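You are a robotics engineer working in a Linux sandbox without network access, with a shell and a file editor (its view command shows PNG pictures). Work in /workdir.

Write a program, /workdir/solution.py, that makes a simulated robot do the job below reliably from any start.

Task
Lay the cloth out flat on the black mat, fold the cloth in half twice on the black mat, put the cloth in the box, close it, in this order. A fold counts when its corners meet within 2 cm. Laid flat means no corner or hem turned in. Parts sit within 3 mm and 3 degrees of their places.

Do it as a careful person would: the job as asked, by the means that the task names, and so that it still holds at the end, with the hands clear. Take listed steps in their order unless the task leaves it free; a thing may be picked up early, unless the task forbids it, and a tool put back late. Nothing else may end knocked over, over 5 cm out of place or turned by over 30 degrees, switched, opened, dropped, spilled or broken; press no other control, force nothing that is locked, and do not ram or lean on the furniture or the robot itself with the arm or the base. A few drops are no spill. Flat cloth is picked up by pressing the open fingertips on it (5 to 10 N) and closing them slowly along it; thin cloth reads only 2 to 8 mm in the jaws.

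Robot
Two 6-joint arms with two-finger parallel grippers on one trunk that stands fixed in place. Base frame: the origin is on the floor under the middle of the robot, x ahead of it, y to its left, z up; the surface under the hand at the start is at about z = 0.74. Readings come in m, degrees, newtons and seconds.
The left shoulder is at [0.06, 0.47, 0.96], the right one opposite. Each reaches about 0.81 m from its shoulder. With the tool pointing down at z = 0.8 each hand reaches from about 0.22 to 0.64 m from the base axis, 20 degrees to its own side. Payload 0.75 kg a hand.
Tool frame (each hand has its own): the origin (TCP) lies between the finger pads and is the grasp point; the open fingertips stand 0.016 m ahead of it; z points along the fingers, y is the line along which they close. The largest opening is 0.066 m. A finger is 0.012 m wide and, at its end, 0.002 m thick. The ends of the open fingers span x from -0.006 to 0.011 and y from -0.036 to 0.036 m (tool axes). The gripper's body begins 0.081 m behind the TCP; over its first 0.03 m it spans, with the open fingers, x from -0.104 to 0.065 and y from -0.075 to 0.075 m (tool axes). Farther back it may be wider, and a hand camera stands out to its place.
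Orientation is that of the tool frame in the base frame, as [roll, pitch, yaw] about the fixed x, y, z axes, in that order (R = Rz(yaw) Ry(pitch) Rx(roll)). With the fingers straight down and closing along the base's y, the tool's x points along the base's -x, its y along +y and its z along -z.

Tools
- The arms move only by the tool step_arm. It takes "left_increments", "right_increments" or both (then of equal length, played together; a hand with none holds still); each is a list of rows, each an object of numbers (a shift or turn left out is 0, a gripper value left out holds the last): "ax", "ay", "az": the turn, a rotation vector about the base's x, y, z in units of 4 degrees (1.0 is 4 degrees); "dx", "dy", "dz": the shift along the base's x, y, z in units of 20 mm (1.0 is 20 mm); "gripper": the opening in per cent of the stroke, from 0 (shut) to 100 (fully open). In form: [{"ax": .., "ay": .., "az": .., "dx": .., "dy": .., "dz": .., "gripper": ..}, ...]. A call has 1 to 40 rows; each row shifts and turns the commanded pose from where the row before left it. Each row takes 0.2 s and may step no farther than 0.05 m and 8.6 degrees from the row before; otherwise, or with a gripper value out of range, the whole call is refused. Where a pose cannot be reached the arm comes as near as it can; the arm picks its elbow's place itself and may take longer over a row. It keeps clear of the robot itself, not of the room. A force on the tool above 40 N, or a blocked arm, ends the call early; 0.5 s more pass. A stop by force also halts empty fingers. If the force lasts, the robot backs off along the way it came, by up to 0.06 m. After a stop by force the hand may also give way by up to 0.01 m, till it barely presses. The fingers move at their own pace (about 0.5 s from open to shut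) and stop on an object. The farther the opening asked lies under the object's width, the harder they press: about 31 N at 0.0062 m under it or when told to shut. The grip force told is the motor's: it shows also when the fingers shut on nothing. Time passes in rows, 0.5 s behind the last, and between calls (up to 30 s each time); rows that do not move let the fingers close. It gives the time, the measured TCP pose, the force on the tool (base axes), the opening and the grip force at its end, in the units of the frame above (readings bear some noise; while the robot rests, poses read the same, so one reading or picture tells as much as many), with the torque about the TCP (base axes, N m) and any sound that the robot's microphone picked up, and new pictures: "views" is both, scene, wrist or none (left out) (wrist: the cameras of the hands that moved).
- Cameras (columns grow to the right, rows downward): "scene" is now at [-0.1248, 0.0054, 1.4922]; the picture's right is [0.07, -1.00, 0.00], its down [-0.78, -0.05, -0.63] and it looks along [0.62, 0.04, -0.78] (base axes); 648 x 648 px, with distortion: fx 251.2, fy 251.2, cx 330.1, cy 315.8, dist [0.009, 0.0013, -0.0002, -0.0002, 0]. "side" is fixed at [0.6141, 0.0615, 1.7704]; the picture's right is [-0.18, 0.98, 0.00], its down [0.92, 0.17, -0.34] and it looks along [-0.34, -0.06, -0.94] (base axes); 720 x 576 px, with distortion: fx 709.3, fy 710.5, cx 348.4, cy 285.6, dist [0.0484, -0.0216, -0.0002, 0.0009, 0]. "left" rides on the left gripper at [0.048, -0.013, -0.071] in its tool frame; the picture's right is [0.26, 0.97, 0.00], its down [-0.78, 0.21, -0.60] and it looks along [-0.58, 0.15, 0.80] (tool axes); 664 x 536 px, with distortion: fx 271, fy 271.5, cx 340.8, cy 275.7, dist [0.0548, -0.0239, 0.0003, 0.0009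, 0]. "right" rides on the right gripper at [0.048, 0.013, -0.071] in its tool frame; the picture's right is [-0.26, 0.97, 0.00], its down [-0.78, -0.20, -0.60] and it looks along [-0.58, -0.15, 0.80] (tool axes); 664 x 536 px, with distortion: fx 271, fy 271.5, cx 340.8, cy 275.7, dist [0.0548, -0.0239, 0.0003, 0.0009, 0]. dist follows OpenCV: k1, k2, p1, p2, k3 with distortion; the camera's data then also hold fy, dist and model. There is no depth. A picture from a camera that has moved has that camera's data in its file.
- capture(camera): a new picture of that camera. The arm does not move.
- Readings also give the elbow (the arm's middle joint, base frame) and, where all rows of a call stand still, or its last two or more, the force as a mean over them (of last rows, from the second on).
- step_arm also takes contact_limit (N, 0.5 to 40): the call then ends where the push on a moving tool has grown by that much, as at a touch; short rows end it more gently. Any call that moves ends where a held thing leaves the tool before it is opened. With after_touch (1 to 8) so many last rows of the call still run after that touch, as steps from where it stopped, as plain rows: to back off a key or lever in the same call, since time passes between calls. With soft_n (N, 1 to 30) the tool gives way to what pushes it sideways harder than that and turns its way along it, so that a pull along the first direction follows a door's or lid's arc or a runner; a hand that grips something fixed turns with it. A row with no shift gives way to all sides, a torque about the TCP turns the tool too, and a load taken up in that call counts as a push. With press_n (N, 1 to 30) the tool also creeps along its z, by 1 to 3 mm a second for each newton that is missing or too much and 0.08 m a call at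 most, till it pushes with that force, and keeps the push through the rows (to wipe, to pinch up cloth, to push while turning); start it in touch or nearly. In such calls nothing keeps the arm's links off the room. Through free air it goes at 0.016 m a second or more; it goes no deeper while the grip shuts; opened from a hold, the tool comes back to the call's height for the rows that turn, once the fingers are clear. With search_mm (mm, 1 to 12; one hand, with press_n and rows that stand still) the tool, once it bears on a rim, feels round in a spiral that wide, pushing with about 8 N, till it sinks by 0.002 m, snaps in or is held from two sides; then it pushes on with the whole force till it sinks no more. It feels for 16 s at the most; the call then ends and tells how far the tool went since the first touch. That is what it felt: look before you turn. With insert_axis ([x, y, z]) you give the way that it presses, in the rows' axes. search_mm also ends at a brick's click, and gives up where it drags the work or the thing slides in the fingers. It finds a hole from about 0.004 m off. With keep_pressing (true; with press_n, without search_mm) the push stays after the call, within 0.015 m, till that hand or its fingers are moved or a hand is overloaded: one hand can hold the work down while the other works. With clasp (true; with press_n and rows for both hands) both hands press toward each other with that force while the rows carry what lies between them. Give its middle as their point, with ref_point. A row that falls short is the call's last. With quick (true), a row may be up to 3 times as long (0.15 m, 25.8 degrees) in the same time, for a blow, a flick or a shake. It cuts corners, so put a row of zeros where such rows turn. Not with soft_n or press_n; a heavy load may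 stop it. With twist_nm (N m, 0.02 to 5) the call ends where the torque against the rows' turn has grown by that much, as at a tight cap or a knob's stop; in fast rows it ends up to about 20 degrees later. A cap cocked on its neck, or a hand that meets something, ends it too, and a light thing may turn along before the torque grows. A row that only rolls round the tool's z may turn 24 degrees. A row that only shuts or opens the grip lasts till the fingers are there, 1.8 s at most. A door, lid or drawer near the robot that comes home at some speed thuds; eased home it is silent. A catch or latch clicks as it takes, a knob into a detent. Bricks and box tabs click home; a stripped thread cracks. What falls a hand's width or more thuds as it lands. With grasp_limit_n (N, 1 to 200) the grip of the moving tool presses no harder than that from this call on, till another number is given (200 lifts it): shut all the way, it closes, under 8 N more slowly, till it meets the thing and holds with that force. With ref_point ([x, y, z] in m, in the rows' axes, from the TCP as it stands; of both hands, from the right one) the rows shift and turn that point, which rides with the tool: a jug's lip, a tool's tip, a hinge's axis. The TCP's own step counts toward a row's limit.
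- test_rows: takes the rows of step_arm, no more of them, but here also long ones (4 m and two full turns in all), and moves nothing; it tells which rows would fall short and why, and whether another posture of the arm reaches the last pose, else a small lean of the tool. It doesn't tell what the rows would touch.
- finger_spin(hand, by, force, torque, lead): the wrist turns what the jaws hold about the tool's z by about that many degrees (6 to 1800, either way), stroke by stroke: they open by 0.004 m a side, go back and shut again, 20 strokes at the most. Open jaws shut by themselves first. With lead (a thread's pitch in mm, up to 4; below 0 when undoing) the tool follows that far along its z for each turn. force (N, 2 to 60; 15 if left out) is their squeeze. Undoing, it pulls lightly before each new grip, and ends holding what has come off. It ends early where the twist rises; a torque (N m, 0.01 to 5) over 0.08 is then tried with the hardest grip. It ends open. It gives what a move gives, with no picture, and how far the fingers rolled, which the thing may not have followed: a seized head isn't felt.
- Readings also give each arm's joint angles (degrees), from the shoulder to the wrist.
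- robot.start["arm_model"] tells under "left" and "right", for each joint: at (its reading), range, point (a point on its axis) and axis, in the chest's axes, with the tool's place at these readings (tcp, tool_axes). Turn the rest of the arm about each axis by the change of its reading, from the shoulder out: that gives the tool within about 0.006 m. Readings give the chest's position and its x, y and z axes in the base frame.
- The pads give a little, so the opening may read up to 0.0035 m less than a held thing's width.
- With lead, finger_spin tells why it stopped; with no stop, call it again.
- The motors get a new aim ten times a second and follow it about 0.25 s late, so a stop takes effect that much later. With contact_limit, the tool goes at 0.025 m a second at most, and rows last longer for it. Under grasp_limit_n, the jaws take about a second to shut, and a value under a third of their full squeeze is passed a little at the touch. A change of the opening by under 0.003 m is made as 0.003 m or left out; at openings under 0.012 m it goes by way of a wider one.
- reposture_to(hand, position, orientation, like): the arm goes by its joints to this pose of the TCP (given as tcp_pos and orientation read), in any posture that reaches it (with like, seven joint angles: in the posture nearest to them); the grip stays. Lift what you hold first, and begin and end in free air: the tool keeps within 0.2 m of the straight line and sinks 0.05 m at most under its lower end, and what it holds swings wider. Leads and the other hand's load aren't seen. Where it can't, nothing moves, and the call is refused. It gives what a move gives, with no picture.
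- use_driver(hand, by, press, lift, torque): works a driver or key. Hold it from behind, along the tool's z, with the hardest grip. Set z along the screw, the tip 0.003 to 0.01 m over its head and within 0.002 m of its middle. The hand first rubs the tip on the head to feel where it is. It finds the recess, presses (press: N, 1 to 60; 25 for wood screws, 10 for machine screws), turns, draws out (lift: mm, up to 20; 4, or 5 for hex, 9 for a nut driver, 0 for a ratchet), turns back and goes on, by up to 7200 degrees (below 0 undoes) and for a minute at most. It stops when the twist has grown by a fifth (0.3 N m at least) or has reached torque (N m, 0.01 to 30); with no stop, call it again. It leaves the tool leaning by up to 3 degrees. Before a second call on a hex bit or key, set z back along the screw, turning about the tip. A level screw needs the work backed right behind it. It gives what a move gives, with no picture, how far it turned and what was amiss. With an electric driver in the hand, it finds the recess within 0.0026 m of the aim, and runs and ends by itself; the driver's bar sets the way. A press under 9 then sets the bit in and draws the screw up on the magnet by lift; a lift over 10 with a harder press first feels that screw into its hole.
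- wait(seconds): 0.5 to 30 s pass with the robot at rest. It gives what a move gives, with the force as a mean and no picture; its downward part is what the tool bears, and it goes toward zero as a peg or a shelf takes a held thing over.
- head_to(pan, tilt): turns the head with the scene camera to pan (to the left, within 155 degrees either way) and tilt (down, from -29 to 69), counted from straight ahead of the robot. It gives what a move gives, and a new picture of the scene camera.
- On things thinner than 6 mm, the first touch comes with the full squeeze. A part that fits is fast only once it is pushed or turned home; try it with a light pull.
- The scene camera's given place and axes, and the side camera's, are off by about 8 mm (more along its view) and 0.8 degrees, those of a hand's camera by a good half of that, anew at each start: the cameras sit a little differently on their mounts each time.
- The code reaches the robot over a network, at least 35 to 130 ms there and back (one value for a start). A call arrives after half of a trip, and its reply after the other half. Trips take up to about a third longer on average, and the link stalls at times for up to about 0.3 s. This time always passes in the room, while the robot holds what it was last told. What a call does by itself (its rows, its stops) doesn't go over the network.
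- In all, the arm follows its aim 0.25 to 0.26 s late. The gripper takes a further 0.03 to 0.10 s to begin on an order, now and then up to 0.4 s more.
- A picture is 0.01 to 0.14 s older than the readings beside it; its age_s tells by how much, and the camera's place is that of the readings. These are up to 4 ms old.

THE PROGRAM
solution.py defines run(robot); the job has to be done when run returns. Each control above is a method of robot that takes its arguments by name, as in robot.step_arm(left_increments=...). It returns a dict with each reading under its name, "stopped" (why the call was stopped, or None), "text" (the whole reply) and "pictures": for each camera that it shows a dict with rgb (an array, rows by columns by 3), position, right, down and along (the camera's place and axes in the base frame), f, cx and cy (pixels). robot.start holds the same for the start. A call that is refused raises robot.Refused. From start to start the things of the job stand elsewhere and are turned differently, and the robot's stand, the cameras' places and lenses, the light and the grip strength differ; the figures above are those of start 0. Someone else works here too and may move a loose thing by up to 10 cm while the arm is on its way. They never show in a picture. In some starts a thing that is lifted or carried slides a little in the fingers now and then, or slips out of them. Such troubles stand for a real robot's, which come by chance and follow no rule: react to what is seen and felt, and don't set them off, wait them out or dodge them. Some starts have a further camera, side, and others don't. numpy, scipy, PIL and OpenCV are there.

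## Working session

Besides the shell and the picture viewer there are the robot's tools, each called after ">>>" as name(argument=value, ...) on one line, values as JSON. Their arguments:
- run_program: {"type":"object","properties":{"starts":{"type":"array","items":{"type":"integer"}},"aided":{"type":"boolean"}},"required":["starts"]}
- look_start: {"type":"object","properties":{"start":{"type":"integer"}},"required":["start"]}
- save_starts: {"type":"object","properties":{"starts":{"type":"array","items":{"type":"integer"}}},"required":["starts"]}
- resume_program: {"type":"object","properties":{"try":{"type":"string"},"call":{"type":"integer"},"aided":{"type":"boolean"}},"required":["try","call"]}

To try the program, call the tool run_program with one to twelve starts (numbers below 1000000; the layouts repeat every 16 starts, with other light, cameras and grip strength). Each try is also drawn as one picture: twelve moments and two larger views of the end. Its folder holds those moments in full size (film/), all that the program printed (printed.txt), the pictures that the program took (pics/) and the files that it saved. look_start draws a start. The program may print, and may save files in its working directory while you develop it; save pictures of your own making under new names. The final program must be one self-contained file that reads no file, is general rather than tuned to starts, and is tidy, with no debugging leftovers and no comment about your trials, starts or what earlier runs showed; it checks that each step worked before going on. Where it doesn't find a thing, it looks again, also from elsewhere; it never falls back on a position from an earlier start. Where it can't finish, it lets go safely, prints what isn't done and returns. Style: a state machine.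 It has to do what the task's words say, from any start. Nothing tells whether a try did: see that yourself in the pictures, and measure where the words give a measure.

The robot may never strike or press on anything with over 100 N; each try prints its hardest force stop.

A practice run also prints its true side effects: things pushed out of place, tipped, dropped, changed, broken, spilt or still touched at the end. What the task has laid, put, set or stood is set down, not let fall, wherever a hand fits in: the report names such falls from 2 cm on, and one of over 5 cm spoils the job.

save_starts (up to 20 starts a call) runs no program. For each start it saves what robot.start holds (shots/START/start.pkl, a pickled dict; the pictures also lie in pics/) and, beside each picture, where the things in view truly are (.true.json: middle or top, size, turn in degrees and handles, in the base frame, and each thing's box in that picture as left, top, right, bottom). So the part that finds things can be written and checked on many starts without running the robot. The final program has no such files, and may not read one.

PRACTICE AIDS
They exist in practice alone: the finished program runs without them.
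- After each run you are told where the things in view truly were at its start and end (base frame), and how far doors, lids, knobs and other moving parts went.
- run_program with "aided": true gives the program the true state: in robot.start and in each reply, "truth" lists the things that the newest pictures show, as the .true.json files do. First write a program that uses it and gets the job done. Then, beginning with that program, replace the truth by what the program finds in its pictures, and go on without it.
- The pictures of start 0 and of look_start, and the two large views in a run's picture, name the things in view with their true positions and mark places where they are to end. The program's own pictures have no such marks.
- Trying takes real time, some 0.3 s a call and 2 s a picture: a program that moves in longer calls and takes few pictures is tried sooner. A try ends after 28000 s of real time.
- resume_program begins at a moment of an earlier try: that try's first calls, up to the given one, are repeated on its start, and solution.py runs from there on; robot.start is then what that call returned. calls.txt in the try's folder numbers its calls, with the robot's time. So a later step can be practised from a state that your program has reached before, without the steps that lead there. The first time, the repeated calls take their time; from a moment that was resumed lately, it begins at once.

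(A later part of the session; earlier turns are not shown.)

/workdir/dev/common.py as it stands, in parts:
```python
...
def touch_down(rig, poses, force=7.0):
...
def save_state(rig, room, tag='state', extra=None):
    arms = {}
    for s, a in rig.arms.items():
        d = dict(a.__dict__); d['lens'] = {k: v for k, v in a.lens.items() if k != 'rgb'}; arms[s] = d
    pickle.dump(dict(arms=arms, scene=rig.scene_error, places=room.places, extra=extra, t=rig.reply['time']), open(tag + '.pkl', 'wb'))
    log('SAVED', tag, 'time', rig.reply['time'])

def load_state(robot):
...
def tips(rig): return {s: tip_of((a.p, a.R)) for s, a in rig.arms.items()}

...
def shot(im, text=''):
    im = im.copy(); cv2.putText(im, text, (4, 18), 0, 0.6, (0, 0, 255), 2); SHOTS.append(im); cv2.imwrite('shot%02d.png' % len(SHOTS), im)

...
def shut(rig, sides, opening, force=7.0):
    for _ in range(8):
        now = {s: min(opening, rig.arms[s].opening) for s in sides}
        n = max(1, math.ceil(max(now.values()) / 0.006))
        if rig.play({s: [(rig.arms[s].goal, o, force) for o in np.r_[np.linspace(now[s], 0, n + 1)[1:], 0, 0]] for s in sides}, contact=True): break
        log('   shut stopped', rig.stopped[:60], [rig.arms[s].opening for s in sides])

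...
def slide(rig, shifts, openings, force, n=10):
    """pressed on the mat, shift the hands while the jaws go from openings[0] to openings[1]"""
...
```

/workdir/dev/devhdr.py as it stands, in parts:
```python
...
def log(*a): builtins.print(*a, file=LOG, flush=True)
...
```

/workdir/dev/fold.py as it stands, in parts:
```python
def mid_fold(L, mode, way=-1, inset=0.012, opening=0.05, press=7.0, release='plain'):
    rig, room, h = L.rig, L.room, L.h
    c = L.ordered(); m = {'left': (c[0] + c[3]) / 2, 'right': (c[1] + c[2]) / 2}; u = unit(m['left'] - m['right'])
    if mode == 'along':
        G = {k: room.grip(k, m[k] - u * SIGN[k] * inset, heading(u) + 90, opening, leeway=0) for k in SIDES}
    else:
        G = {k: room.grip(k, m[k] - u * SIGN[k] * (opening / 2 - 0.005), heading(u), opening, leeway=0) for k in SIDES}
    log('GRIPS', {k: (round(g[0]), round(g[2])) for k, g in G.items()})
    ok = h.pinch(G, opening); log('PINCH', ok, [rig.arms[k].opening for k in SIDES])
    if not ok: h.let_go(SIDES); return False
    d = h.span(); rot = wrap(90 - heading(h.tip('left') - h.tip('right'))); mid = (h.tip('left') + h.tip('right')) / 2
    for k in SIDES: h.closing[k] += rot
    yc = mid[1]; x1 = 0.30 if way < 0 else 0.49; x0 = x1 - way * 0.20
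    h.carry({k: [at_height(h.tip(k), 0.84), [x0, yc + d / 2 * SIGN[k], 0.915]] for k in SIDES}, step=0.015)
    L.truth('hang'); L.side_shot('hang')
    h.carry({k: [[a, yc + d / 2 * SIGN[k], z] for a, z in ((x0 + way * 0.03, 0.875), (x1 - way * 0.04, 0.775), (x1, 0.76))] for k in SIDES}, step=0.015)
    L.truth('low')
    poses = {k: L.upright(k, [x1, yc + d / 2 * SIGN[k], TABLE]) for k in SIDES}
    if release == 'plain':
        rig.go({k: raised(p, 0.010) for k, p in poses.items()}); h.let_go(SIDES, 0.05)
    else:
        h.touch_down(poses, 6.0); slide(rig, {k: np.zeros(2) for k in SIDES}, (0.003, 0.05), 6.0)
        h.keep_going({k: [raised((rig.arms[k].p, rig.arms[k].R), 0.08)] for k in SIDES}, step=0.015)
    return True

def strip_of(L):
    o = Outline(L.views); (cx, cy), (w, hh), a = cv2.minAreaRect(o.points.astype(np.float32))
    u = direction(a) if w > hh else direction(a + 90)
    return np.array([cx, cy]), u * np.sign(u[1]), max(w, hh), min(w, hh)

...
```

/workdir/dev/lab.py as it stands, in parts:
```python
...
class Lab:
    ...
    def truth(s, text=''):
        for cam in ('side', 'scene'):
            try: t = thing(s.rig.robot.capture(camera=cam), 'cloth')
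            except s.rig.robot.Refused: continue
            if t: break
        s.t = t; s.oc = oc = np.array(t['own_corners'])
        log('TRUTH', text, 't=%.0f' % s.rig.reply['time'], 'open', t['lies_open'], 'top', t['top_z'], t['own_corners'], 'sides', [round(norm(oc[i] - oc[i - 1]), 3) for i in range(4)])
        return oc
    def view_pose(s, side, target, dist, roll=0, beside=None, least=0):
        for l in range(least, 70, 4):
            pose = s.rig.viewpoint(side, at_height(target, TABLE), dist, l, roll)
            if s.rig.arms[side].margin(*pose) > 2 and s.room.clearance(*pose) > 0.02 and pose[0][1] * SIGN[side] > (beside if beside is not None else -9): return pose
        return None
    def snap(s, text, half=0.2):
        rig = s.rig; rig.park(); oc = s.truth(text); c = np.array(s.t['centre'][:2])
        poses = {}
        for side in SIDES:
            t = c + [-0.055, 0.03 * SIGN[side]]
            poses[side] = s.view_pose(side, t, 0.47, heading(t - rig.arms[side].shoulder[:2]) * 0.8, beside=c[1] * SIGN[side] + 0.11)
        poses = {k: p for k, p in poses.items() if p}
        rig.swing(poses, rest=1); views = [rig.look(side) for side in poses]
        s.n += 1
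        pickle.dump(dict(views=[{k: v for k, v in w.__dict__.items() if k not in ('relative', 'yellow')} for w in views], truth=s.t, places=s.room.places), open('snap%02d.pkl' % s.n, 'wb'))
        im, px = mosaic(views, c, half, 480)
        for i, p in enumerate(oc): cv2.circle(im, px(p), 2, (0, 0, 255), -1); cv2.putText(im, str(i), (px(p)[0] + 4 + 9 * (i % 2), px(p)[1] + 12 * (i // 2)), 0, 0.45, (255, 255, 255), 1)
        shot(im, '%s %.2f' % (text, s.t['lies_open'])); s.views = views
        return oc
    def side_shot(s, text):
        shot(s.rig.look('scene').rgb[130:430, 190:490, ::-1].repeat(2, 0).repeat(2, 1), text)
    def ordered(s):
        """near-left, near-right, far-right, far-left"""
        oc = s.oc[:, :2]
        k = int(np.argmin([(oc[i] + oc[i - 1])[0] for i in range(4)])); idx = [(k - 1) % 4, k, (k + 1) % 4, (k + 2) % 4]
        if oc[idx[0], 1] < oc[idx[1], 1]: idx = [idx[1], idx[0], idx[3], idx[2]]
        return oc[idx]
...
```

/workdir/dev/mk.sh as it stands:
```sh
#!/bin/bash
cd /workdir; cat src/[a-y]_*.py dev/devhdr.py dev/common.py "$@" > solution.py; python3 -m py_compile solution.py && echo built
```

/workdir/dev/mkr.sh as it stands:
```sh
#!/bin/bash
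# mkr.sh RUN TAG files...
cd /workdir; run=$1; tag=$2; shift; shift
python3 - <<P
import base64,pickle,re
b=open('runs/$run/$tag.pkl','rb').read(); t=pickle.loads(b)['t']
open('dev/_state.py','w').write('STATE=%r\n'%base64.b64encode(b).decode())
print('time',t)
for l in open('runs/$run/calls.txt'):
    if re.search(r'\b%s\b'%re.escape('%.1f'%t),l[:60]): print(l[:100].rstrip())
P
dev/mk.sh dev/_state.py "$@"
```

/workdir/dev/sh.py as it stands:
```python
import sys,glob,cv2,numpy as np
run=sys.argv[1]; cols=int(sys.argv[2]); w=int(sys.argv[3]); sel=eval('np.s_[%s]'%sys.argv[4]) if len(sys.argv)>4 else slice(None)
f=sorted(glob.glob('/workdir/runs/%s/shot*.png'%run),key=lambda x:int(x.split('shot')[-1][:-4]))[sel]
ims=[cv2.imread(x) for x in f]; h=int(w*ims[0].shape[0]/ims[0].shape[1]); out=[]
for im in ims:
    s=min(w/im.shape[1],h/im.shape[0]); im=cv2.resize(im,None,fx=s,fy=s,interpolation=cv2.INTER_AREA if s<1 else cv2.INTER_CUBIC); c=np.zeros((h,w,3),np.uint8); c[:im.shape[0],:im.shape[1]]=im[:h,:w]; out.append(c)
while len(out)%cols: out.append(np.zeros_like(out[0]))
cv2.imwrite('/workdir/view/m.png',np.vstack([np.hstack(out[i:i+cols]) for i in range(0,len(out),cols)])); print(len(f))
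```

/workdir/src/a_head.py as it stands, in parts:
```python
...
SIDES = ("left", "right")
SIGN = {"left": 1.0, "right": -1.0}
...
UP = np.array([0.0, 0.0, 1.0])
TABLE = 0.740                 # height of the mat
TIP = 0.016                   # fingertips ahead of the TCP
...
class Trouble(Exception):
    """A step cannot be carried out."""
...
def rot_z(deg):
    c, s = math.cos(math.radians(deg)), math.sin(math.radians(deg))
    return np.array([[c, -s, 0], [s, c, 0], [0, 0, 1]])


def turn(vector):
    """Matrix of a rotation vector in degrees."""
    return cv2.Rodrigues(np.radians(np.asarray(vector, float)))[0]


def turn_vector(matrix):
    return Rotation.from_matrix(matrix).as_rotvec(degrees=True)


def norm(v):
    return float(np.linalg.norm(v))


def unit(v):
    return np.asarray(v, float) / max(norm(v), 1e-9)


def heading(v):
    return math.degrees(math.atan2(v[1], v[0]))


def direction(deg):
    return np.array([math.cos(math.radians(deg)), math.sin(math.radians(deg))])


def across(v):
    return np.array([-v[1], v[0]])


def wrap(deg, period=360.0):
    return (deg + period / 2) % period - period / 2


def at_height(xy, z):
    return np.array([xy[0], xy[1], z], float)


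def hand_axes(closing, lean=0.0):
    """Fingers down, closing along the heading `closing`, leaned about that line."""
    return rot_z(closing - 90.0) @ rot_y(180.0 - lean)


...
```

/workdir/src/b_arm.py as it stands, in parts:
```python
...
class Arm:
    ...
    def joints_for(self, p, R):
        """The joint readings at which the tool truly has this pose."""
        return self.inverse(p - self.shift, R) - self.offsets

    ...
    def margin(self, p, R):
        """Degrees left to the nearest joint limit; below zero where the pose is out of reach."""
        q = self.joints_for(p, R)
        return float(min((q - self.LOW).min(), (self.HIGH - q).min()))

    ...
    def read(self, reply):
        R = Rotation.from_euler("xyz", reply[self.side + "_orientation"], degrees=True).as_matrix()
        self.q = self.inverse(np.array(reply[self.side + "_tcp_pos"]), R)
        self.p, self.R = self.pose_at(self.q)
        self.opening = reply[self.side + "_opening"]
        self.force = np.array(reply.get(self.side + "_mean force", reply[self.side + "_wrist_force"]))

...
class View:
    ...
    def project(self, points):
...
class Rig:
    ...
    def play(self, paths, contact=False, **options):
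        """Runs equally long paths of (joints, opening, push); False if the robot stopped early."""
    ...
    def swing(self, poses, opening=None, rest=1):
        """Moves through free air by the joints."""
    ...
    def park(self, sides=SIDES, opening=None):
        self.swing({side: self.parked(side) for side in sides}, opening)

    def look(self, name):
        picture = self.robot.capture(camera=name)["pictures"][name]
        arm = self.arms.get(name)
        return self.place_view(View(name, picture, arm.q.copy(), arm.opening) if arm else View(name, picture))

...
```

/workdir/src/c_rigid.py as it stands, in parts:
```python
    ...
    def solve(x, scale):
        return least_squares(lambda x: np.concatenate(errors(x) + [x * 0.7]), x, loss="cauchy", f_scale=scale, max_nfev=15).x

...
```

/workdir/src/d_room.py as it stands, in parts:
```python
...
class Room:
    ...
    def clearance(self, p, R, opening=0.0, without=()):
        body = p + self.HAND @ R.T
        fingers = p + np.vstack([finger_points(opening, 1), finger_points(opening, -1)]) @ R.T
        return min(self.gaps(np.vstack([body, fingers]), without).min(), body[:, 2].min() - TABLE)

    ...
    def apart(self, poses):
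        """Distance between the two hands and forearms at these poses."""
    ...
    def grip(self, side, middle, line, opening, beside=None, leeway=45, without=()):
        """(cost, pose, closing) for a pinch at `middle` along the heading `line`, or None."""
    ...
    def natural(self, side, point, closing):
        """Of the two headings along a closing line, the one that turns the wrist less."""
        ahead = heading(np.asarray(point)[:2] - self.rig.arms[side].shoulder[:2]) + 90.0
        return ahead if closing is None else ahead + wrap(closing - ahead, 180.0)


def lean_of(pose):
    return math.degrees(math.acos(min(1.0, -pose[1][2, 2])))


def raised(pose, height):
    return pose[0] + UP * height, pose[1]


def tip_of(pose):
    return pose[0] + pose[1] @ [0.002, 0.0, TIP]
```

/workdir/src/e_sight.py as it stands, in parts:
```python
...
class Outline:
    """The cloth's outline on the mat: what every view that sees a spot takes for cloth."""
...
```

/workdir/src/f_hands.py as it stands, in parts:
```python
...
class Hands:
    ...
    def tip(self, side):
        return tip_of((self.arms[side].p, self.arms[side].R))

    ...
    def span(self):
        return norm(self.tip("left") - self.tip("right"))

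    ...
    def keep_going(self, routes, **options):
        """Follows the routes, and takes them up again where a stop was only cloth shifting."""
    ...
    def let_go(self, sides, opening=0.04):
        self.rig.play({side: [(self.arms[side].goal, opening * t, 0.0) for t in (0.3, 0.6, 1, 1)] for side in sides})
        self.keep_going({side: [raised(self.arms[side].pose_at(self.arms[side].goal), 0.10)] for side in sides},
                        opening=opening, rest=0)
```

View /workdir/view/m.png

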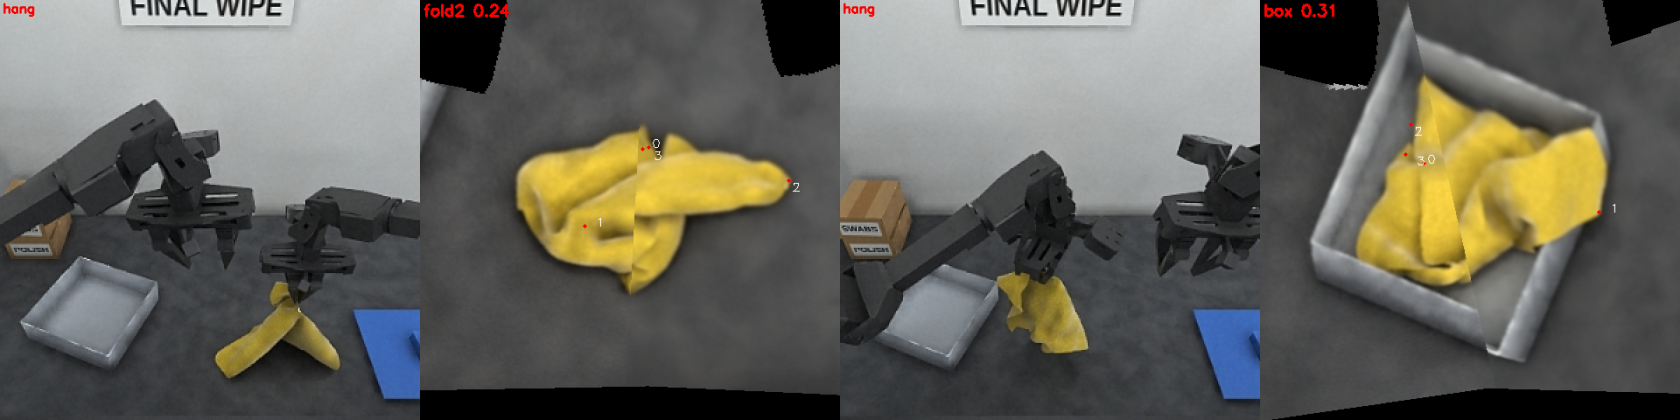

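```bash
cd /workdir && python3 - <<'E'
s=open('dev/lab.py').read()
a=s.index("        poses = {}\n        for side in SIDES:\n            t = c + [-0.055"); b=s.index("        s.n += 1")
s=s[:a]+'''        views = []
        for dx in ((-0.10, 0.06) if s.t['lies_open'] > 0.62 else (-0.03,)):
            poses = {}
            for side in SIDES:
                t = c + [dx, 0.03 * SIGN[side]]
                poses[side] = s.view_pose(side, t, 0.42, heading(t - rig.arms[side].shoulder[:2]) * 0.8, beside=c[1] * SIGN[side] + 0.11)
            poses = {k: p for k, p in poses.items() if p}
            rig.swing(poses, rest=1); views += [rig.look(side) for side in poses]
'''+s[b:]
s+='''
def quad(o):
    """corners where the four edges' lines meet: near-left, near-right, far-right, far-left"""
    c = cv2.boxPoints(cv2.minAreaRect(o.points.astype(np.float32))).astype(float)
    for reach in (0.03, 0.012, 0.006):
        lines = []
        for a, b in zip(c, np.roll(c, -1, 0)):
            u = unit(b - a); t = (o.rim - a) @ u / norm(b - a); p = o.rim[(t > 0.15) & (t < 0.85) & (np.abs((o.rim - a) @ across(u)) < reach)]
            if len(p) > 5: vx, vy, x, y = cv2.fitLine(p.astype(np.float32), cv2.DIST_HUBER, 0.002, 1e-4, 1e-4).ravel(); lines.append((np.array([x, y]), np.array([vx, vy])))
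            else: lines.append((a, u))
        c = np.array([p + u * np.linalg.solve(np.c_[u, -v], q - p)[0] for (p, u), (q, v) in zip(np.roll(lines, 1, 0), lines)])
    k = int(np.argmin([(c[i] + c[i - 1])[0] for i in range(4)])); idx = [(k - 1) % 4, k, (k + 1) % 4, (k + 2) % 4]
    if c[idx[0], 1] < c[idx[1], 1]: idx = [idx[1], idx[0], idx[3], idx[2]]
    c = c[idx]; log('QUAD', c.round(3).tolist(), [round(norm(c[i] - c[i - 1]), 3) for i in range(4)])
    return c
'''
open('dev/lab.py','w').write(s)
s=open('dev/fold.py').read()
s=s.replace("c = L.ordered(); m =","c = quad(Outline(L.views)); m =").replace("x1 = 0.30 if way < 0 else 0.49","x1 = 0.30 if way < 0 else 0.455")
s=s[:s.index("def strip_of")]+'''
def lean_away(L, side, away, deg, lift=0.008):
    a = L.rig.arms[side]; R = turn(at_height(across(away) * deg, 0)) @ a.R
    return L.h.tip(side) + UP * lift - R @ [0.002, 0, TIP], R

def second_fold(L, bite=0.035, way=-1):
    rig, room, h = L.rig, L.room, L.h
    c = quad(Outline(L.views)); near, far = (c[0] + c[1]) / 2, (c[2] + c[3]) / 2; v = unit(far - near)
    op = bite + 0.008
    gl = room.grip('left', near + v * (bite - op / 2), heading(v), op, leeway=0)
    gr = room.grip('right', far - v * 0.010, heading(v) + 90, 0.05, leeway=0)
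    log('GRIPS', gl[0], gl[2], gr[0], gr[2])
    rig.park(); h.closing['right'] = gr[2]
    rig.swing({'right': raised(gr[1], 0.08)}, 0.05); h.touch_down({'right': gr[1]}); h.shut(['right'])
    for deg in range(0, 50, 5):
        pose = lean_away(L, 'right', unit(v + across(v) * -1.0), deg)
        if room.apart({'right': pose, 'left': gl[1]}) > 0.015: break
    log('lean', deg, rig.arms['right'].margin(*pose), room.apart({'right': pose, 'left': gl[1]}), rig.arms['right'].opening)
    h.keep_going({'right': [pose]}); h.closing['left'] = gl[2]
    rig.swing({'left': (gl[1][0] + [0, 0.04, 0.07], gl[1][1])}, op); h.touch_down({'left': gl[1]}); h.shut(['left'])
    log('PINCH', [rig.arms[k].opening for k in SIDES]); L.side_shot('pinched')
    # both hands move as one body
    P = {k: (rig.arms[k].p.copy(), rig.arms[k].R.copy()) for k in SIDES}; mid = (h.tip('left') + h.tip('right')) / 2
    def body(at, yaw):
        return {k: (np.asarray(at) + rot_z(yaw) @ (p - mid), rot_z(yaw) @ R) for k, (p, R) in P.items()}
    yaw = wrap(90 - heading(h.tip('left') - h.tip('right'))); y = -0.06; x1 = 0.31 if way < 0 else 0.46; x0 = x1 - way * 0.2
    def go(*steps):
        B = [body(*s) for s in steps]; log('margins', [[round(rig.arms[k].margin(*b[k])) for k in SIDES] for b in B])
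        h.keep_going({k: [b[k] for b in B] for k in SIDES}, step=0.015)
    go((mid + [0, 0, 0.08], 0), ([0.40, -0.09, 0.92], yaw / 2), ([0.42, y, 0.92], yaw), ([x0, y, 0.92], yaw)); L.truth('hang'); L.side_shot('hang')
    go(([x0 + way * 0.03, y, 0.88], yaw), ([x1 - way * 0.04, y, 0.78], yaw), ([x1, y, 0.757], yaw)); L.truth('low')
    h.let_go(SIDES, 0.04); return True
'''
open('dev/fold.py','w').write(s)
E
cat > dev/e15.py <<'E'
def run(robot):
    rig, room, _ = load_state(robot); L = Lab(rig, room); L.snap('begin')
    mid_fold(L, 'along', way=1); L.snap('along'); save_state(rig, room, 'f1')
    second_fold(L); L.snap('fold2', 0.13); save_state(rig, room, 'f2')
E
dev/mkr.sh 016_start7 n0 dev/lab.py dev/fold.py dev/e15.py
```

```text
time 365.9
205 365.9 s step_arm
built
```

>>> resume_program(try="016_start7", call=207, aided=true)

```text
start 7: the program ran to its end; ended at 478 s after 56 calls; force stops 0; side effects: none; picture: runs/019_start7/film.png
truly, at the start (base frame, m): cloth middle [0.44, -0.002, 0.765], its own corners [[0.339, 0.046, 0.741], [0.424, -0.017, 0.741], [0.452, -0.08, 0.758], [0.436, 0.087, 0.741]], 22% lying open; black mat top [0.483, -0.02, 0.74], turned -90.0 degrees; box top [0.452, 0.231, 0.744], turned 157.0 degrees; cloth box middle [0.452, 0.231, 0.77], turned 157.0 degrees; box lid middle [0.443, -0.403, 0.759], turned -180.0 degrees
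truly, at the end (base frame, m): cloth middle [0.364, 0.039, 0.758], its own corners [[0.437, 0.016, 0.764], [0.428, -0.021, 0.757], [0.412, 0.07, 0.772], [0.407, 0.054, 0.773]], 18% lying open; black mat top [0.483, -0.02, 0.74], turned -90.0 degrees; box top [0.452, 0.231, 0.744], turned 157.0 degrees; cloth box middle [0.452, 0.231, 0.77], turned 157.0 degrees; box lid middle [0.358, -0.471, 0.759], turned -180.0 degrees
```

```bash
cd /workdir; dev/lg runs/019_start7/log.txt | grep -v stretch; python3 dev/sh.py 019_start7 3 480
```

```text
TRUTH begin t=370 open 0.99 top 0.759 [[0.583, 0.026, 0.749], [0.291, 0.008, 0.741], [0.286, -0.289, 0.741], [0.578, -0.271, 0.759]] sides [0.297, 0.293, 0.297, 0.293]
QUAD [[0.2689, 0.0179], [0.2829, -0.2969], [0.5950, -0.2860], [0.5870, 0.0289]] [0.318, 0.316, 0.312, 0.315]
GRIPS {'left': (3, 2), 'right': (0, 182)}
PINCH True [0.0024, 0.0022]
TRUTH hang t=398 open 0.1 top 0.931 [[0.271, 0.025, 0.778], [0.258, 0.018, 0.784], [0.243, -0.287, 0.777], [0.268, -0.275, 0.781]] sides [0.3, 0.016, 0.305, 0.028]
TRUTH low t=402 open 0.47 top 0.782 [[0.326, 0.028, 0.741], [0.323, 0.025, 0.741], [0.314, -0.287, 0.757], [0.321, -0.28, 0.741]] sides [0.308, 0.004, 0.313, 0.019]
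TRUTH along t=411 open 0.49 top 0.76 [[0.327, 0.028, 0.741], [0.324, 0.024, 0.741], [0.319, -0.287, 0.757], [0.321, -0.28, 0.741]] sides [0.308, 0.005, 0.311, 0.018]
SAVED f1 time 414.2
QUAD [[0.3120, 0.0260], [0.3170, -0.2890], [0.4760, -0.2930], [0.4760, 0.0260]] [0.164, 0.316, 0.159, 0.319]
GRIPS 27.0000 -0.7700 0.0 89.2299
lean 15 14.6395 0.0150 0.0077
PINCH [0.0036, 0.0019]
margins [[11, 22], [14, 40], [-6, 28], [-6, 32]]
TRUTH hang t=461 open 0.14 top 0.905 [[0.477, 0.102, 0.752], [0.468, 0.101, 0.788], [0.449, 0.113, 0.774], [0.445, 0.084, 0.78]] sides [0.046, 0.037, 0.026, 0.03]
margins [[-6, 33], [-7, 17], [3, 9]]
TRUTH low t=466 open 0.16 top 0.793 [[0.439, 0.02, 0.767], [0.427, -0.008, 0.76], [0.407, 0.069, 0.774], [0.404, 0.052, 0.774]] sides [0.048, 0.031, 0.081, 0.017]
TRUTH fold2 t=474 open 0.18 top 0.795 [[0.437, 0.016, 0.764], [0.428, -0.021, 0.757], [0.412, 0.07, 0.772], [0.407, 0.054, 0.773]] sides [0.049, 0.039, 0.094, 0.017]
SAVED f2 time 477.5
6
```

View /workdir/view/m.png

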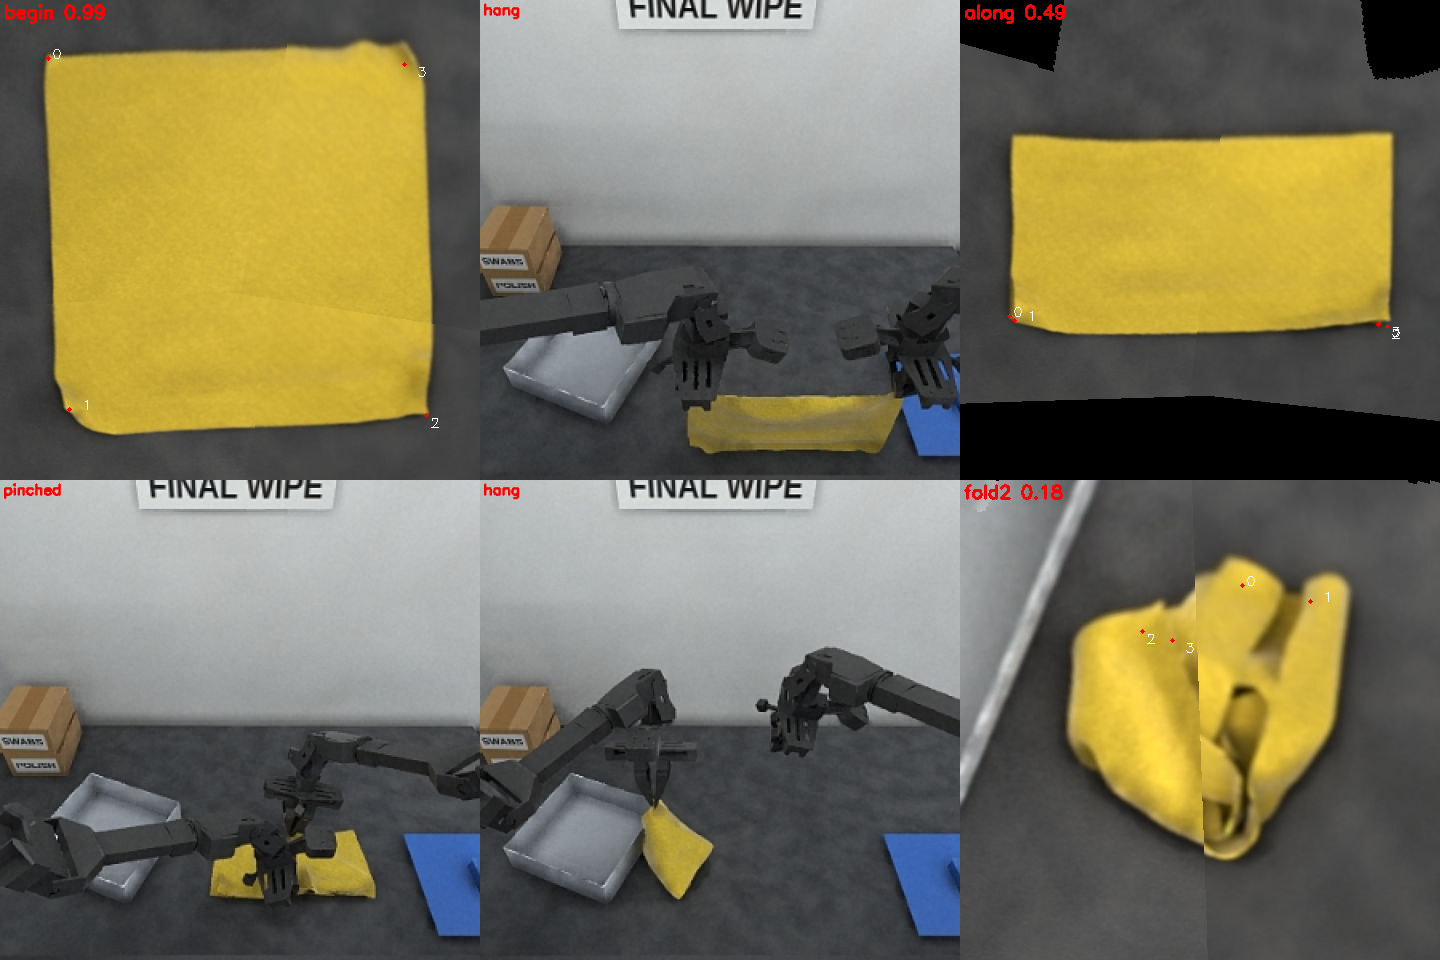

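```bash
cd /workdir && python3 - <<'E'
s=open('dev/fold.py').read()
s=s[:s.index("    # both hands move as one body")]+'''    pair_land(L, way); return True

def pair_poses(L, tips, closings, near=None):
    """reachable poses with both fingertips at tips, the hands clear of each other"""
    room = L.room; options = {}
    for k in SIDES:
        arm = L.rig.arms[k]; options[k] = []
        for lean in (0, 12, 24, 36, 48):
            for az in (range(0, 360, 30) if lean else (0,)):
                R = turn(at_height(-across(direction(az)) * lean, 0)) @ hand_axes(closings[k]); p = tips[k] - R @ [0.002, 0, TIP]
                if arm.margin(p, R) > 3 and room.clearance(p, R) > 0.008:
                    options[k].append((lean + (0.6 * norm(turn_vector(R @ near[k][1].T)) if near else 0), (p, R)))
    pairs = sorted(((a[0] + b[0], {'left': a[1], 'right': b[1]}) for a in options['left'] for b in options['right']), key=lambda x: x[0])
    for cost, poses in pairs:
        if room.apart(poses) > 0.018: return poses
    raise Trouble('no pair')

def pair_land(L, way, y=-0.06):
    rig, room, h = L.rig, L.room, L.h
    T = {k: h.tip(k) for k in SIDES}; mid = (T['left'] + T['right']) / 2
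    yaw = wrap(90 - heading(T['left'] - T['right'])); x1 = 0.31 if way < 0 else 0.46; x0 = x1 - way * 0.2
    last = {k: (rig.arms[k].p.copy(), rig.arms[k].R.copy()) for k in SIDES}
    def go(*steps):
        nonlocal last
        B = []
        for at, a in steps:
            last = pair_poses(L, {k: np.asarray(at) + rot_z(a) @ ((T[k] - mid) * [1, 1, 0]) for k in SIDES}, {k: h.closing[k] + a for k in SIDES}, last); B.append(last)
        log('leans', [[round(lean_of(b[k])) for k in SIDES] for b in B])
        h.keep_going({k: [b[k] for b in B] for k in SIDES}, step=0.015, twist=4); log('held', [rig.arms[k].opening for k in SIDES], h.span(), rig.stopped)
    go((mid + [0, 0, 0.04], 0), (mid + [0, 0, 0.18], 0)); L.truth('up'); L.side_shot('up')
    go(*[((1 - t) * (mid + [0, 0, 0.18]) + t * np.array([x0, y, 0.92]), yaw * t) for t in (0.25, 0.5, 0.75, 1)]); L.truth('hang'); L.side_shot('hang')
    go(([x0 + way * 0.03, y, 0.88], yaw), ([x1 - way * 0.04, y, 0.78], yaw), ([x1, y, 0.757], yaw)); L.truth('low')
    h.let_go(SIDES, 0.04)
'''
open('dev/fold.py','w').write(s)
E
cat > dev/e15.py <<'E'
def run(robot):
    rig, room, _ = load_state(robot); L = Lab(rig, room); L.snap('begin')
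    second_fold(L); L.snap('fold2', 0.13); save_state(rig, room, 'f2')
E
dev/mkr.sh 019_start7 f1 dev/lab.py dev/fold.py dev/e15.py;  grep -n -A3 "^[0-9]* 414.2" runs/019_start7/calls.txt | cut -c1-60
```

```text
time 414.2
233 414.2 s step_arm
234 414.2 s capture
built
233:233 414.2 s step_arm
234:234 414.2 s capture
235-235 414.3 s capture
236-236 418.2 s step_arm
237-237 421.2 s step_arm
```

>>> resume_program(try="019_start7", call=235, aided=true)

```text
start 7: the program ran to its end; ended at 487 s after 35 calls; force stops 0; side effects: none; picture: runs/020_start7/film.png
truly, at the start (base frame, m): cloth middle [0.44, -0.002, 0.765], its own corners [[0.339, 0.046, 0.741], [0.424, -0.017, 0.741], [0.452, -0.08, 0.758], [0.436, 0.087, 0.741]], 22% lying open; black mat top [0.483, -0.02, 0.74], turned -90.0 degrees; box top [0.452, 0.231, 0.744], turned 157.0 degrees; cloth box middle [0.452, 0.231, 0.77], turned 157.0 degrees; box lid middle [0.443, -0.403, 0.759], turned -180.0 degrees
truly, at the end (base frame, m): cloth middle [0.393, -0.091, 0.748], its own corners [[0.46, -0.113, 0.741], [0.423, 0.041, 0.741], [0.451, 0.027, 0.746], [0.474, -0.201, 0.743]], 37% lying open; black mat top [0.483, -0.02, 0.74], turned -90.0 degrees; box top [0.452, 0.231, 0.744], turned 157.0 degrees; cloth box middle [0.452, 0.231, 0.77], turned 157.0 degrees; box lid middle [0.358, -0.471, 0.759], turned -180.0 degrees
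```

```bash
cd /workdir; dev/lg runs/020_start7/log.txt | grep -v stretch; python3 dev/sh.py 020_start7 4 440 1:
```

```text
TRUTH begin t=419 open 0.49 top 0.76 [[0.327, 0.028, 0.741], [0.324, 0.024, 0.741], [0.319, -0.287, 0.757], [0.321, -0.28, 0.741]] sides [0.308, 0.005, 0.311, 0.018]
QUAD [[0.3120, 0.0260], [0.3170, -0.2919], [0.4790, -0.2919], [0.4749, 0.0260]] [0.162, 0.318, 0.161, 0.318]
GRIPS 27.0000 -1.0545e-05 0.0 89.9999
lean 15 13.9450 0.0173 0.0077
PINCH [0.0046, 0.0022]
leans [[24, 12], [36, 0]]
held [0.0019, 0.0022] 0.1294 None
TRUTH up t=464 open 0.15 top 0.93 [[0.382, -0.081, 0.741], [0.319, -0.126, 0.815], [0.32, -0.132, 0.777], [0.437, -0.183, 0.741]] sides [0.116, 0.107, 0.038, 0.133]
leans [[24, 0], [24, 0], [24, 0], [24, 0]]
held [0.0019, 0.0022] 0.1318 None
TRUTH hang t=470 open 0.15 top 0.939 [[0.457, -0.105, 0.741], [0.504, 0.036, 0.837], [0.517, 0.03, 0.787], [0.462, -0.178, 0.741]] sides [0.073, 0.177, 0.052, 0.22]
leans [[24, 0], [24, 0], [24, 0]]
held [0.0019, 0.0022] 0.1332 None
TRUTH low t=474 open 0.35 top 0.775 [[0.46, -0.113, 0.741], [0.423, 0.041, 0.741], [0.451, 0.027, 0.746], [0.474, -0.199, 0.743]] sides [0.087, 0.158, 0.032, 0.227]
TRUTH fold2 t=483 open 0.37 top 0.773 [[0.46, -0.113, 0.741], [0.423, 0.041, 0.741], [0.451, 0.027, 0.746], [0.474, -0.201, 0.743]] sides [0.089, 0.158, 0.032, 0.229]
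SAVED f2 time 486.6
4
```

View /workdir/view/m.png

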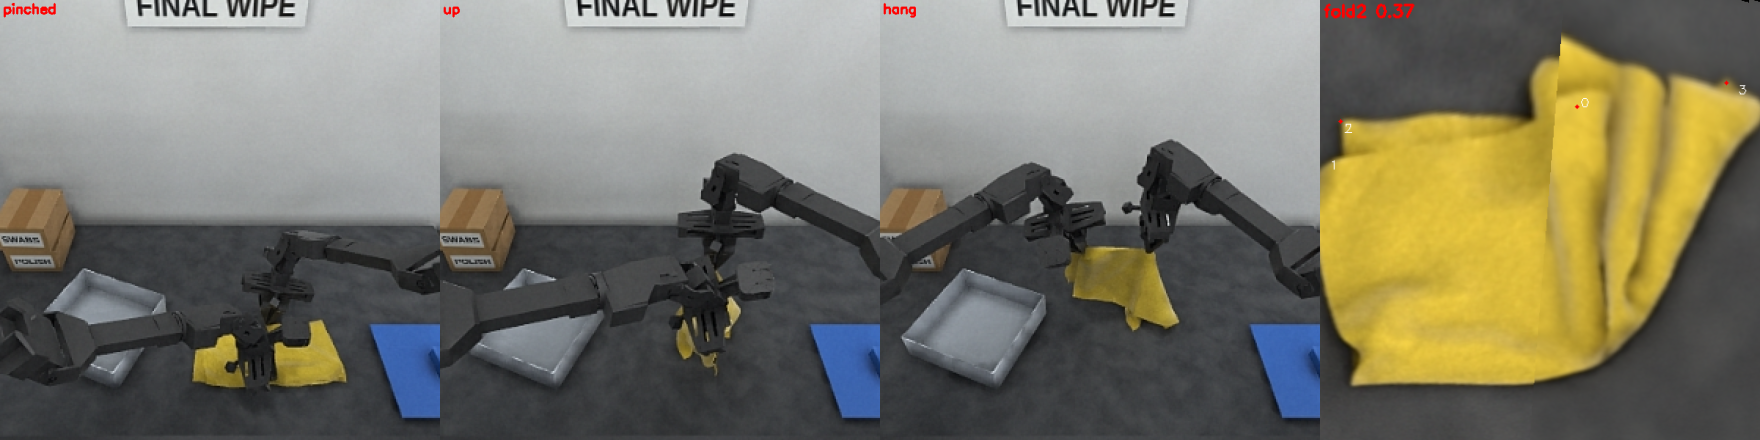

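```bash
cd /workdir && cat >> dev/fold.py <<'E'

def gather(L, side, edge, v, bite, thick, force=7.0, gap=0.008, still=1.0, extra=0.0, rows=12, least=0):
    """edge pinch: the inner finger rests on the stack, the outer one sweeps along the mat"""
    rig, room, h = L.rig, L.room, L.h; a = rig.arms[side]
    op = bite + gap; mid = edge + v * (bite - op / 2)
    closing = room.natural(side, mid, heading(v)); base = room.pose(side, at_height(mid, TABLE), closing, op, least=least); h.closing[side] = closing
    def pose(o, base):
        tilt = math.degrees(math.asin(min(0.25, thick / max(o + 0.002, 1e-3)))) + extra
        R = turn(at_height(-across(v) * tilt, 0)) @ base[1]
        tip = tip_of(base) + at_height(v * (op - o) / 2 * still, 0)
        return tip - R @ [0.002, 0, TIP], R
    first = raised(pose(op, base), thick / 2)
    rig.swing({side: raised(first, 0.07)}, op, rest=0); h.touch_down({side: first}, force)
    dz = a.p[2] - pose(op, base)[0][2]; log('  down', round(dz * 1000, 1), a.force, round(lean_of(base)))
    todo = list(np.r_[np.linspace(op, 0, rows + 1)[1:], 0, 0])
    for _ in range(8):
        if rig.play({side: [(a.joints_for(*raised(pose(o, base), dz)), o, force) for o in todo]}, contact=True): break
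        log('   stop', rig.stopped[:70], a.opening); todo = [o for o in todo if o < a.opening] or [0, 0]
    log('  gathered', a.opening, ((a.p - raised(pose(0, base), dz)[0]) * 1000).round(1))

def try_lift(L, side, text, up=0.07):
    rig, h = L.rig, L.h; a = rig.arms[side]; here = (a.p.copy(), a.R.copy()); o = [a.opening]
    for z in (0.02, up):
        h.keep_going({side: [raised(here, z)]}, step=0.012); o.append(a.opening)
    log('RESULT', text, o)
    try: shot(rig.look('side').rgb[260:520, 120:440, ::-1].repeat(2, 0).repeat(2, 1), text)
    except rig.robot.Refused: L.side_shot(text)
    h.keep_going({side: [raised(here, 0.004)]}, step=0.015)
    rig.play({side: [(a.goal, o, 0) for o in (0.01, 0.02, 0.03, 0.04, 0.04)]}); h.keep_going({side: [raised(here, 0.08)]})
E
cat > dev/e15.py <<'E'
def run(robot):
    rig, room, _ = load_state(robot); L = Lab(rig, room); h = L.h; rig.park()
    for y, f in ((-0.24, 14), (-0.13, 22), (-0.03, 30)):
        g = room.grip('right', np.array([0.41, y]), 90, 0.045, leeway=0)
        rig.swing({'right': raised(g[1], 0.07)}, 0.045); h.touch_down({'right': g[1]}, f); log('force', rig.arms['right'].force, rig.arms['right'].p - g[1][0]); h.shut(['right'], f)
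        log('RESULT', f, rig.arms['right'].opening); slide(rig, {'right': np.zeros(2)}, (0.003, 0.045), 7.0); h.keep_going({'right': [raised(g[1], 0.07)]})
    L.snap('after')
    c = quad(Outline(L.views)); v = unit(c[3] - c[0])
    for t, thick, extra in ((0.8, 0.002, 1), (0.5, 0.002, 4), (0.2, 0.004, 2)):
        gather(L, 'right', c[0] + (c[1] - c[0]) * t, v, 0.04, thick, extra=extra); try_lift(L, 'right', '%s %s' % (thick, extra), 0.04)
    L.snap('after')
E
dev/mkr.sh 019_start7 f1 dev/lab.py dev/fold.py dev/e15.py
```

```text
time 414.2
233 414.2 s step_arm
234 414.2 s capture
built
```

>>> resume_program(try="019_start7", call=235, aided=true)

```text
start 7: the program ran to its end; ended at 528 s after 67 calls; force stops 0; side effects: none; picture: runs/021_start7/film.png
truly, at the start (base frame, m): cloth middle [0.44, -0.002, 0.765], its own corners [[0.339, 0.046, 0.741], [0.424, -0.017, 0.741], [0.452, -0.08, 0.758], [0.436, 0.087, 0.741]], 22% lying open; black mat top [0.483, -0.02, 0.74], turned -90.0 degrees; box top [0.452, 0.231, 0.744], turned 157.0 degrees; cloth box middle [0.452, 0.231, 0.77], turned 157.0 degrees; box lid middle [0.443, -0.403, 0.759], turned -180.0 degrees
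truly, at the end (base frame, m): cloth middle [0.395, -0.136, 0.745], its own corners [[0.327, 0.011, 0.741], [0.339, -0.015, 0.743], [0.323, -0.289, 0.752], [0.328, -0.264, 0.741]], 46% lying open; black mat top [0.483, -0.02, 0.74], turned -90.0 degrees; box top [0.452, 0.231, 0.744], turned 157.0 degrees; cloth box middle [0.452, 0.231, 0.77], turned 157.0 degrees; box lid middle [0.358, -0.471, 0.759], turned -180.0 degrees
```

```bash
cd /workdir; dev/lg runs/021_start7/log.txt | grep -v stretch; python3 dev/sh.py 021_start7 5 380
```

```text
force [-0.3 -0.1 18.4] [ 0.0001 -0. 0.0039]
RESULT 14 0.0019
 slid {'right': ([0.9, 4. , 1. ], [0., 0.], 0.0444)}
force [ 4.9 3.1 28.4] [-0.0004 0.0008 0.0032]
RESULT 22 0.0046
 slid {'right': ([0.2, -1.5, 0.3], [0., 0.], 0.0437)}
force [ 2.7 0.6 35.4] [0.0017 0.0016 0.0033]
RESULT 30 0.0043
 slid {'right': ([0.4, -0.4, 0.4], [0., 0.], 0.0444)}
TRUTH after t=472 open 0.49 top 0.758 [[0.329, 0.028, 0.741], [0.327, 0.009, 0.744], [0.327, -0.289, 0.756], [0.321, -0.28, 0.741]] sides [0.308, 0.019, 0.298, 0.018]
QUAD [[0.3120, 0.0299], [0.3210, -0.2910], [0.4760, -0.2870], [0.4760, 0.0149]] [0.165, 0.321, 0.155, 0.301]
 down 2.1 [ 0.8 0. 20.4] 0
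 gathered 0.0038 [-3.7 1.1 0.1]
RESULT 0.002 1 [0.0038, 0.0026, 0.0026]
 down 3.2 [ 3.1 5.2 16. ] 0
 gathered 0.0048 [-5.6 2. 0.2]
RESULT 0.002 4 [0.0048, 0.0019, 0.0019]
 down 3.4 [ -3.4 -11.4 12.5] 0
 gathered 0.0024 [-11.2 2.9 -0.2]
RESULT 0.004 2 [0.0024, 0.0024, 0.0024]
TRUTH after t=525 open 0.46 top 0.761 [[0.327, 0.011, 0.741], [0.339, -0.015, 0.743], [0.323, -0.289, 0.752], [0.328, -0.264, 0.741]] sides [0.275, 0.029, 0.275, 0.028]
5
```

View /workdir/view/m.png

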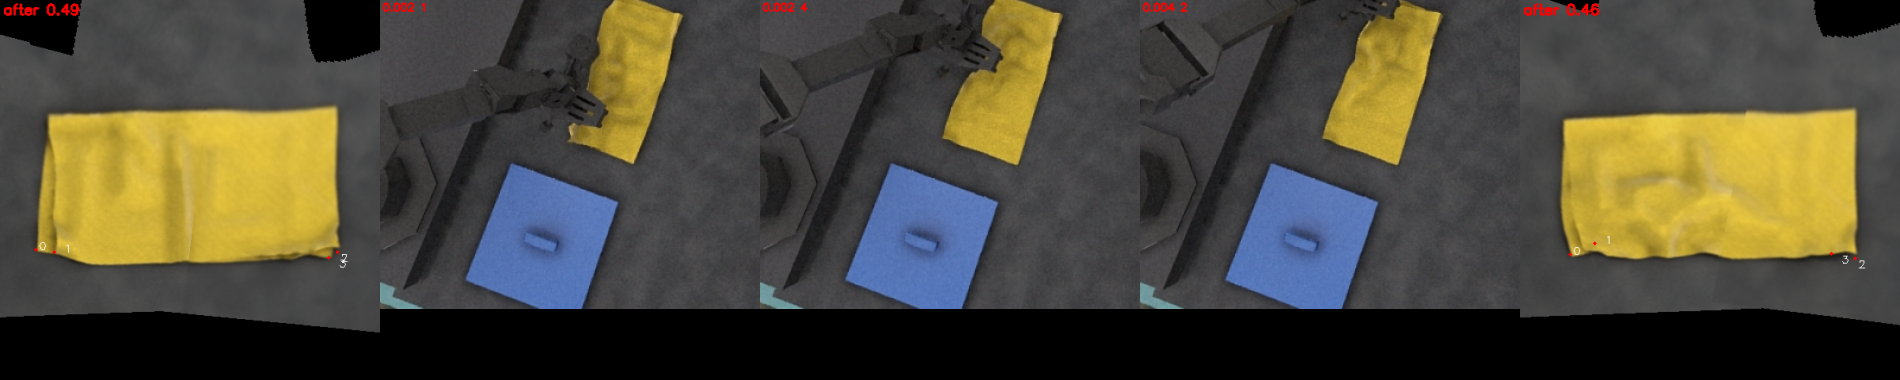

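```bash
cd /workdir && python3 - <<'E'
s=open('dev/fold.py').read()
s=s.replace("rows=12, least=0):","rows=12, least=0, film=False):")
s=s.replace("""    for _ in range(8):
        if rig.play({side: [(a.joints_for(*raised(pose(o, base), dz)), o, force) for o in todo]}, contact=True): break
""","""    if film:
        close_up(L, side, 'down')
        for part in (todo[:4], todo[4:8]):
            rig.play({side: [(a.joints_for(*raised(pose(o, base), dz)), o, force) for o in part]}, contact=True); close_up(L, side, '%.3f' % a.opening)
        todo = todo[8:]
    for _ in range(8):
        if rig.play({side: [(a.joints_for(*raised(pose(o, base), dz)), o, force) for o in todo]}, contact=True): break
""")
s=s.replace("""    try: shot(rig.look('side').rgb[260:520, 120:440, ::-1].repeat(2, 0).repeat(2, 1), text)
    except rig.robot.Refused: L.side_shot(text)
""","    close_up(L, side, text)\n")
s+='''
def close_up(L, side, text):
    v = L.rig.look(side); u = v.project(L.h.tip(side))[0].astype(int)
    shot(cv2.resize(v.rgb[u[1] - 130:u[1] + 110, u[0] - 150:u[0] + 150, ::-1], None, fx=1.5, fy=1.5), text)
'''
open('dev/fold.py','w').write(s)
E
cat > dev/e15.py <<'E'
def run(robot):
    rig, room, _ = load_state(robot); L = Lab(rig, room); h = L.h; rig.park()
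    c = np.array([[0.3120, 0.0260], [0.3170, -0.2919], [0.4790, -0.2919], [0.4749, 0.0260]]); v = unit(c[3] - c[0])
    for t, thick, extra, bite, still in ((0.8, 0.002, 1, 0.04, 1), (0.5, 0.002, 2, 0.055, 1), (0.2, 0.002, 2, 0.03, 2)):
        gather(L, 'right', c[0] + (c[1] - c[0]) * t, v, bite, thick, extra=extra, still=still, film=True); close_up(L, 'right', 'shut'); try_lift(L, 'right', '%s %s' % (bite, extra), 0.05)
E
dev/mkr.sh 019_start7 f1 dev/lab.py dev/fold.py dev/e15.py
```

```text
time 414.2
233 414.2 s step_arm
234 414.2 s capture
built
```

>>> resume_program(try="019_start7", call=235, aided=true)

```text
start 7: the program ran to its end; ended at 484 s after 54 calls; force stops 0; side effects: none; picture: runs/022_start7/film.png
truly, at the start (base frame, m): cloth middle [0.44, -0.002, 0.765], its own corners [[0.339, 0.046, 0.741], [0.424, -0.017, 0.741], [0.452, -0.08, 0.758], [0.436, 0.087, 0.741]], 22% lying open; black mat top [0.483, -0.02, 0.74], turned -90.0 degrees; box top [0.452, 0.231, 0.744], turned 157.0 degrees; cloth box middle [0.452, 0.231, 0.77], turned 157.0 degrees; box lid middle [0.443, -0.403, 0.759], turned -180.0 degrees
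truly, at the end (base frame, m): cloth middle [0.388, -0.139, 0.746], its own corners [[0.314, -0.013, 0.741], [0.322, -0.023, 0.744], [0.306, -0.27, 0.75], [0.318, -0.255, 0.741]], 44% lying open; black mat top [0.483, -0.02, 0.74], turned -90.0 degrees; box top [0.452, 0.231, 0.744], turned 157.0 degrees; cloth box middle [0.452, 0.231, 0.77], turned 157.0 degrees; box lid middle [0.358, -0.471, 0.759], turned -180.0 degrees
```

```bash
cd /workdir; dev/lg runs/022_start7/log.txt | grep -v stretch; python3 dev/sh.py 022_start7 5 380
```

```text
 down 2.2 [ 2.9 1. 14.1] 0
 gathered 0.0026 [-1.8 2.3 0.3]
RESULT 0.04 1 [0.0026, 0.0026, 0.0026]
 down 2.8 [-1.9 -5. 8.5] 0
 gathered 0.0036 [-6.2 2.3 -0.5]
RESULT 0.055 2 [0.0036, 0.0034, 0.0034]
 down 2.5 [-0.4 -1.5 11.6] 0
 gathered 0.0034 [-10. 2.4 0.3]
RESULT 0.03 2 [0.0034, 0.0029, 0.0029]
15
```

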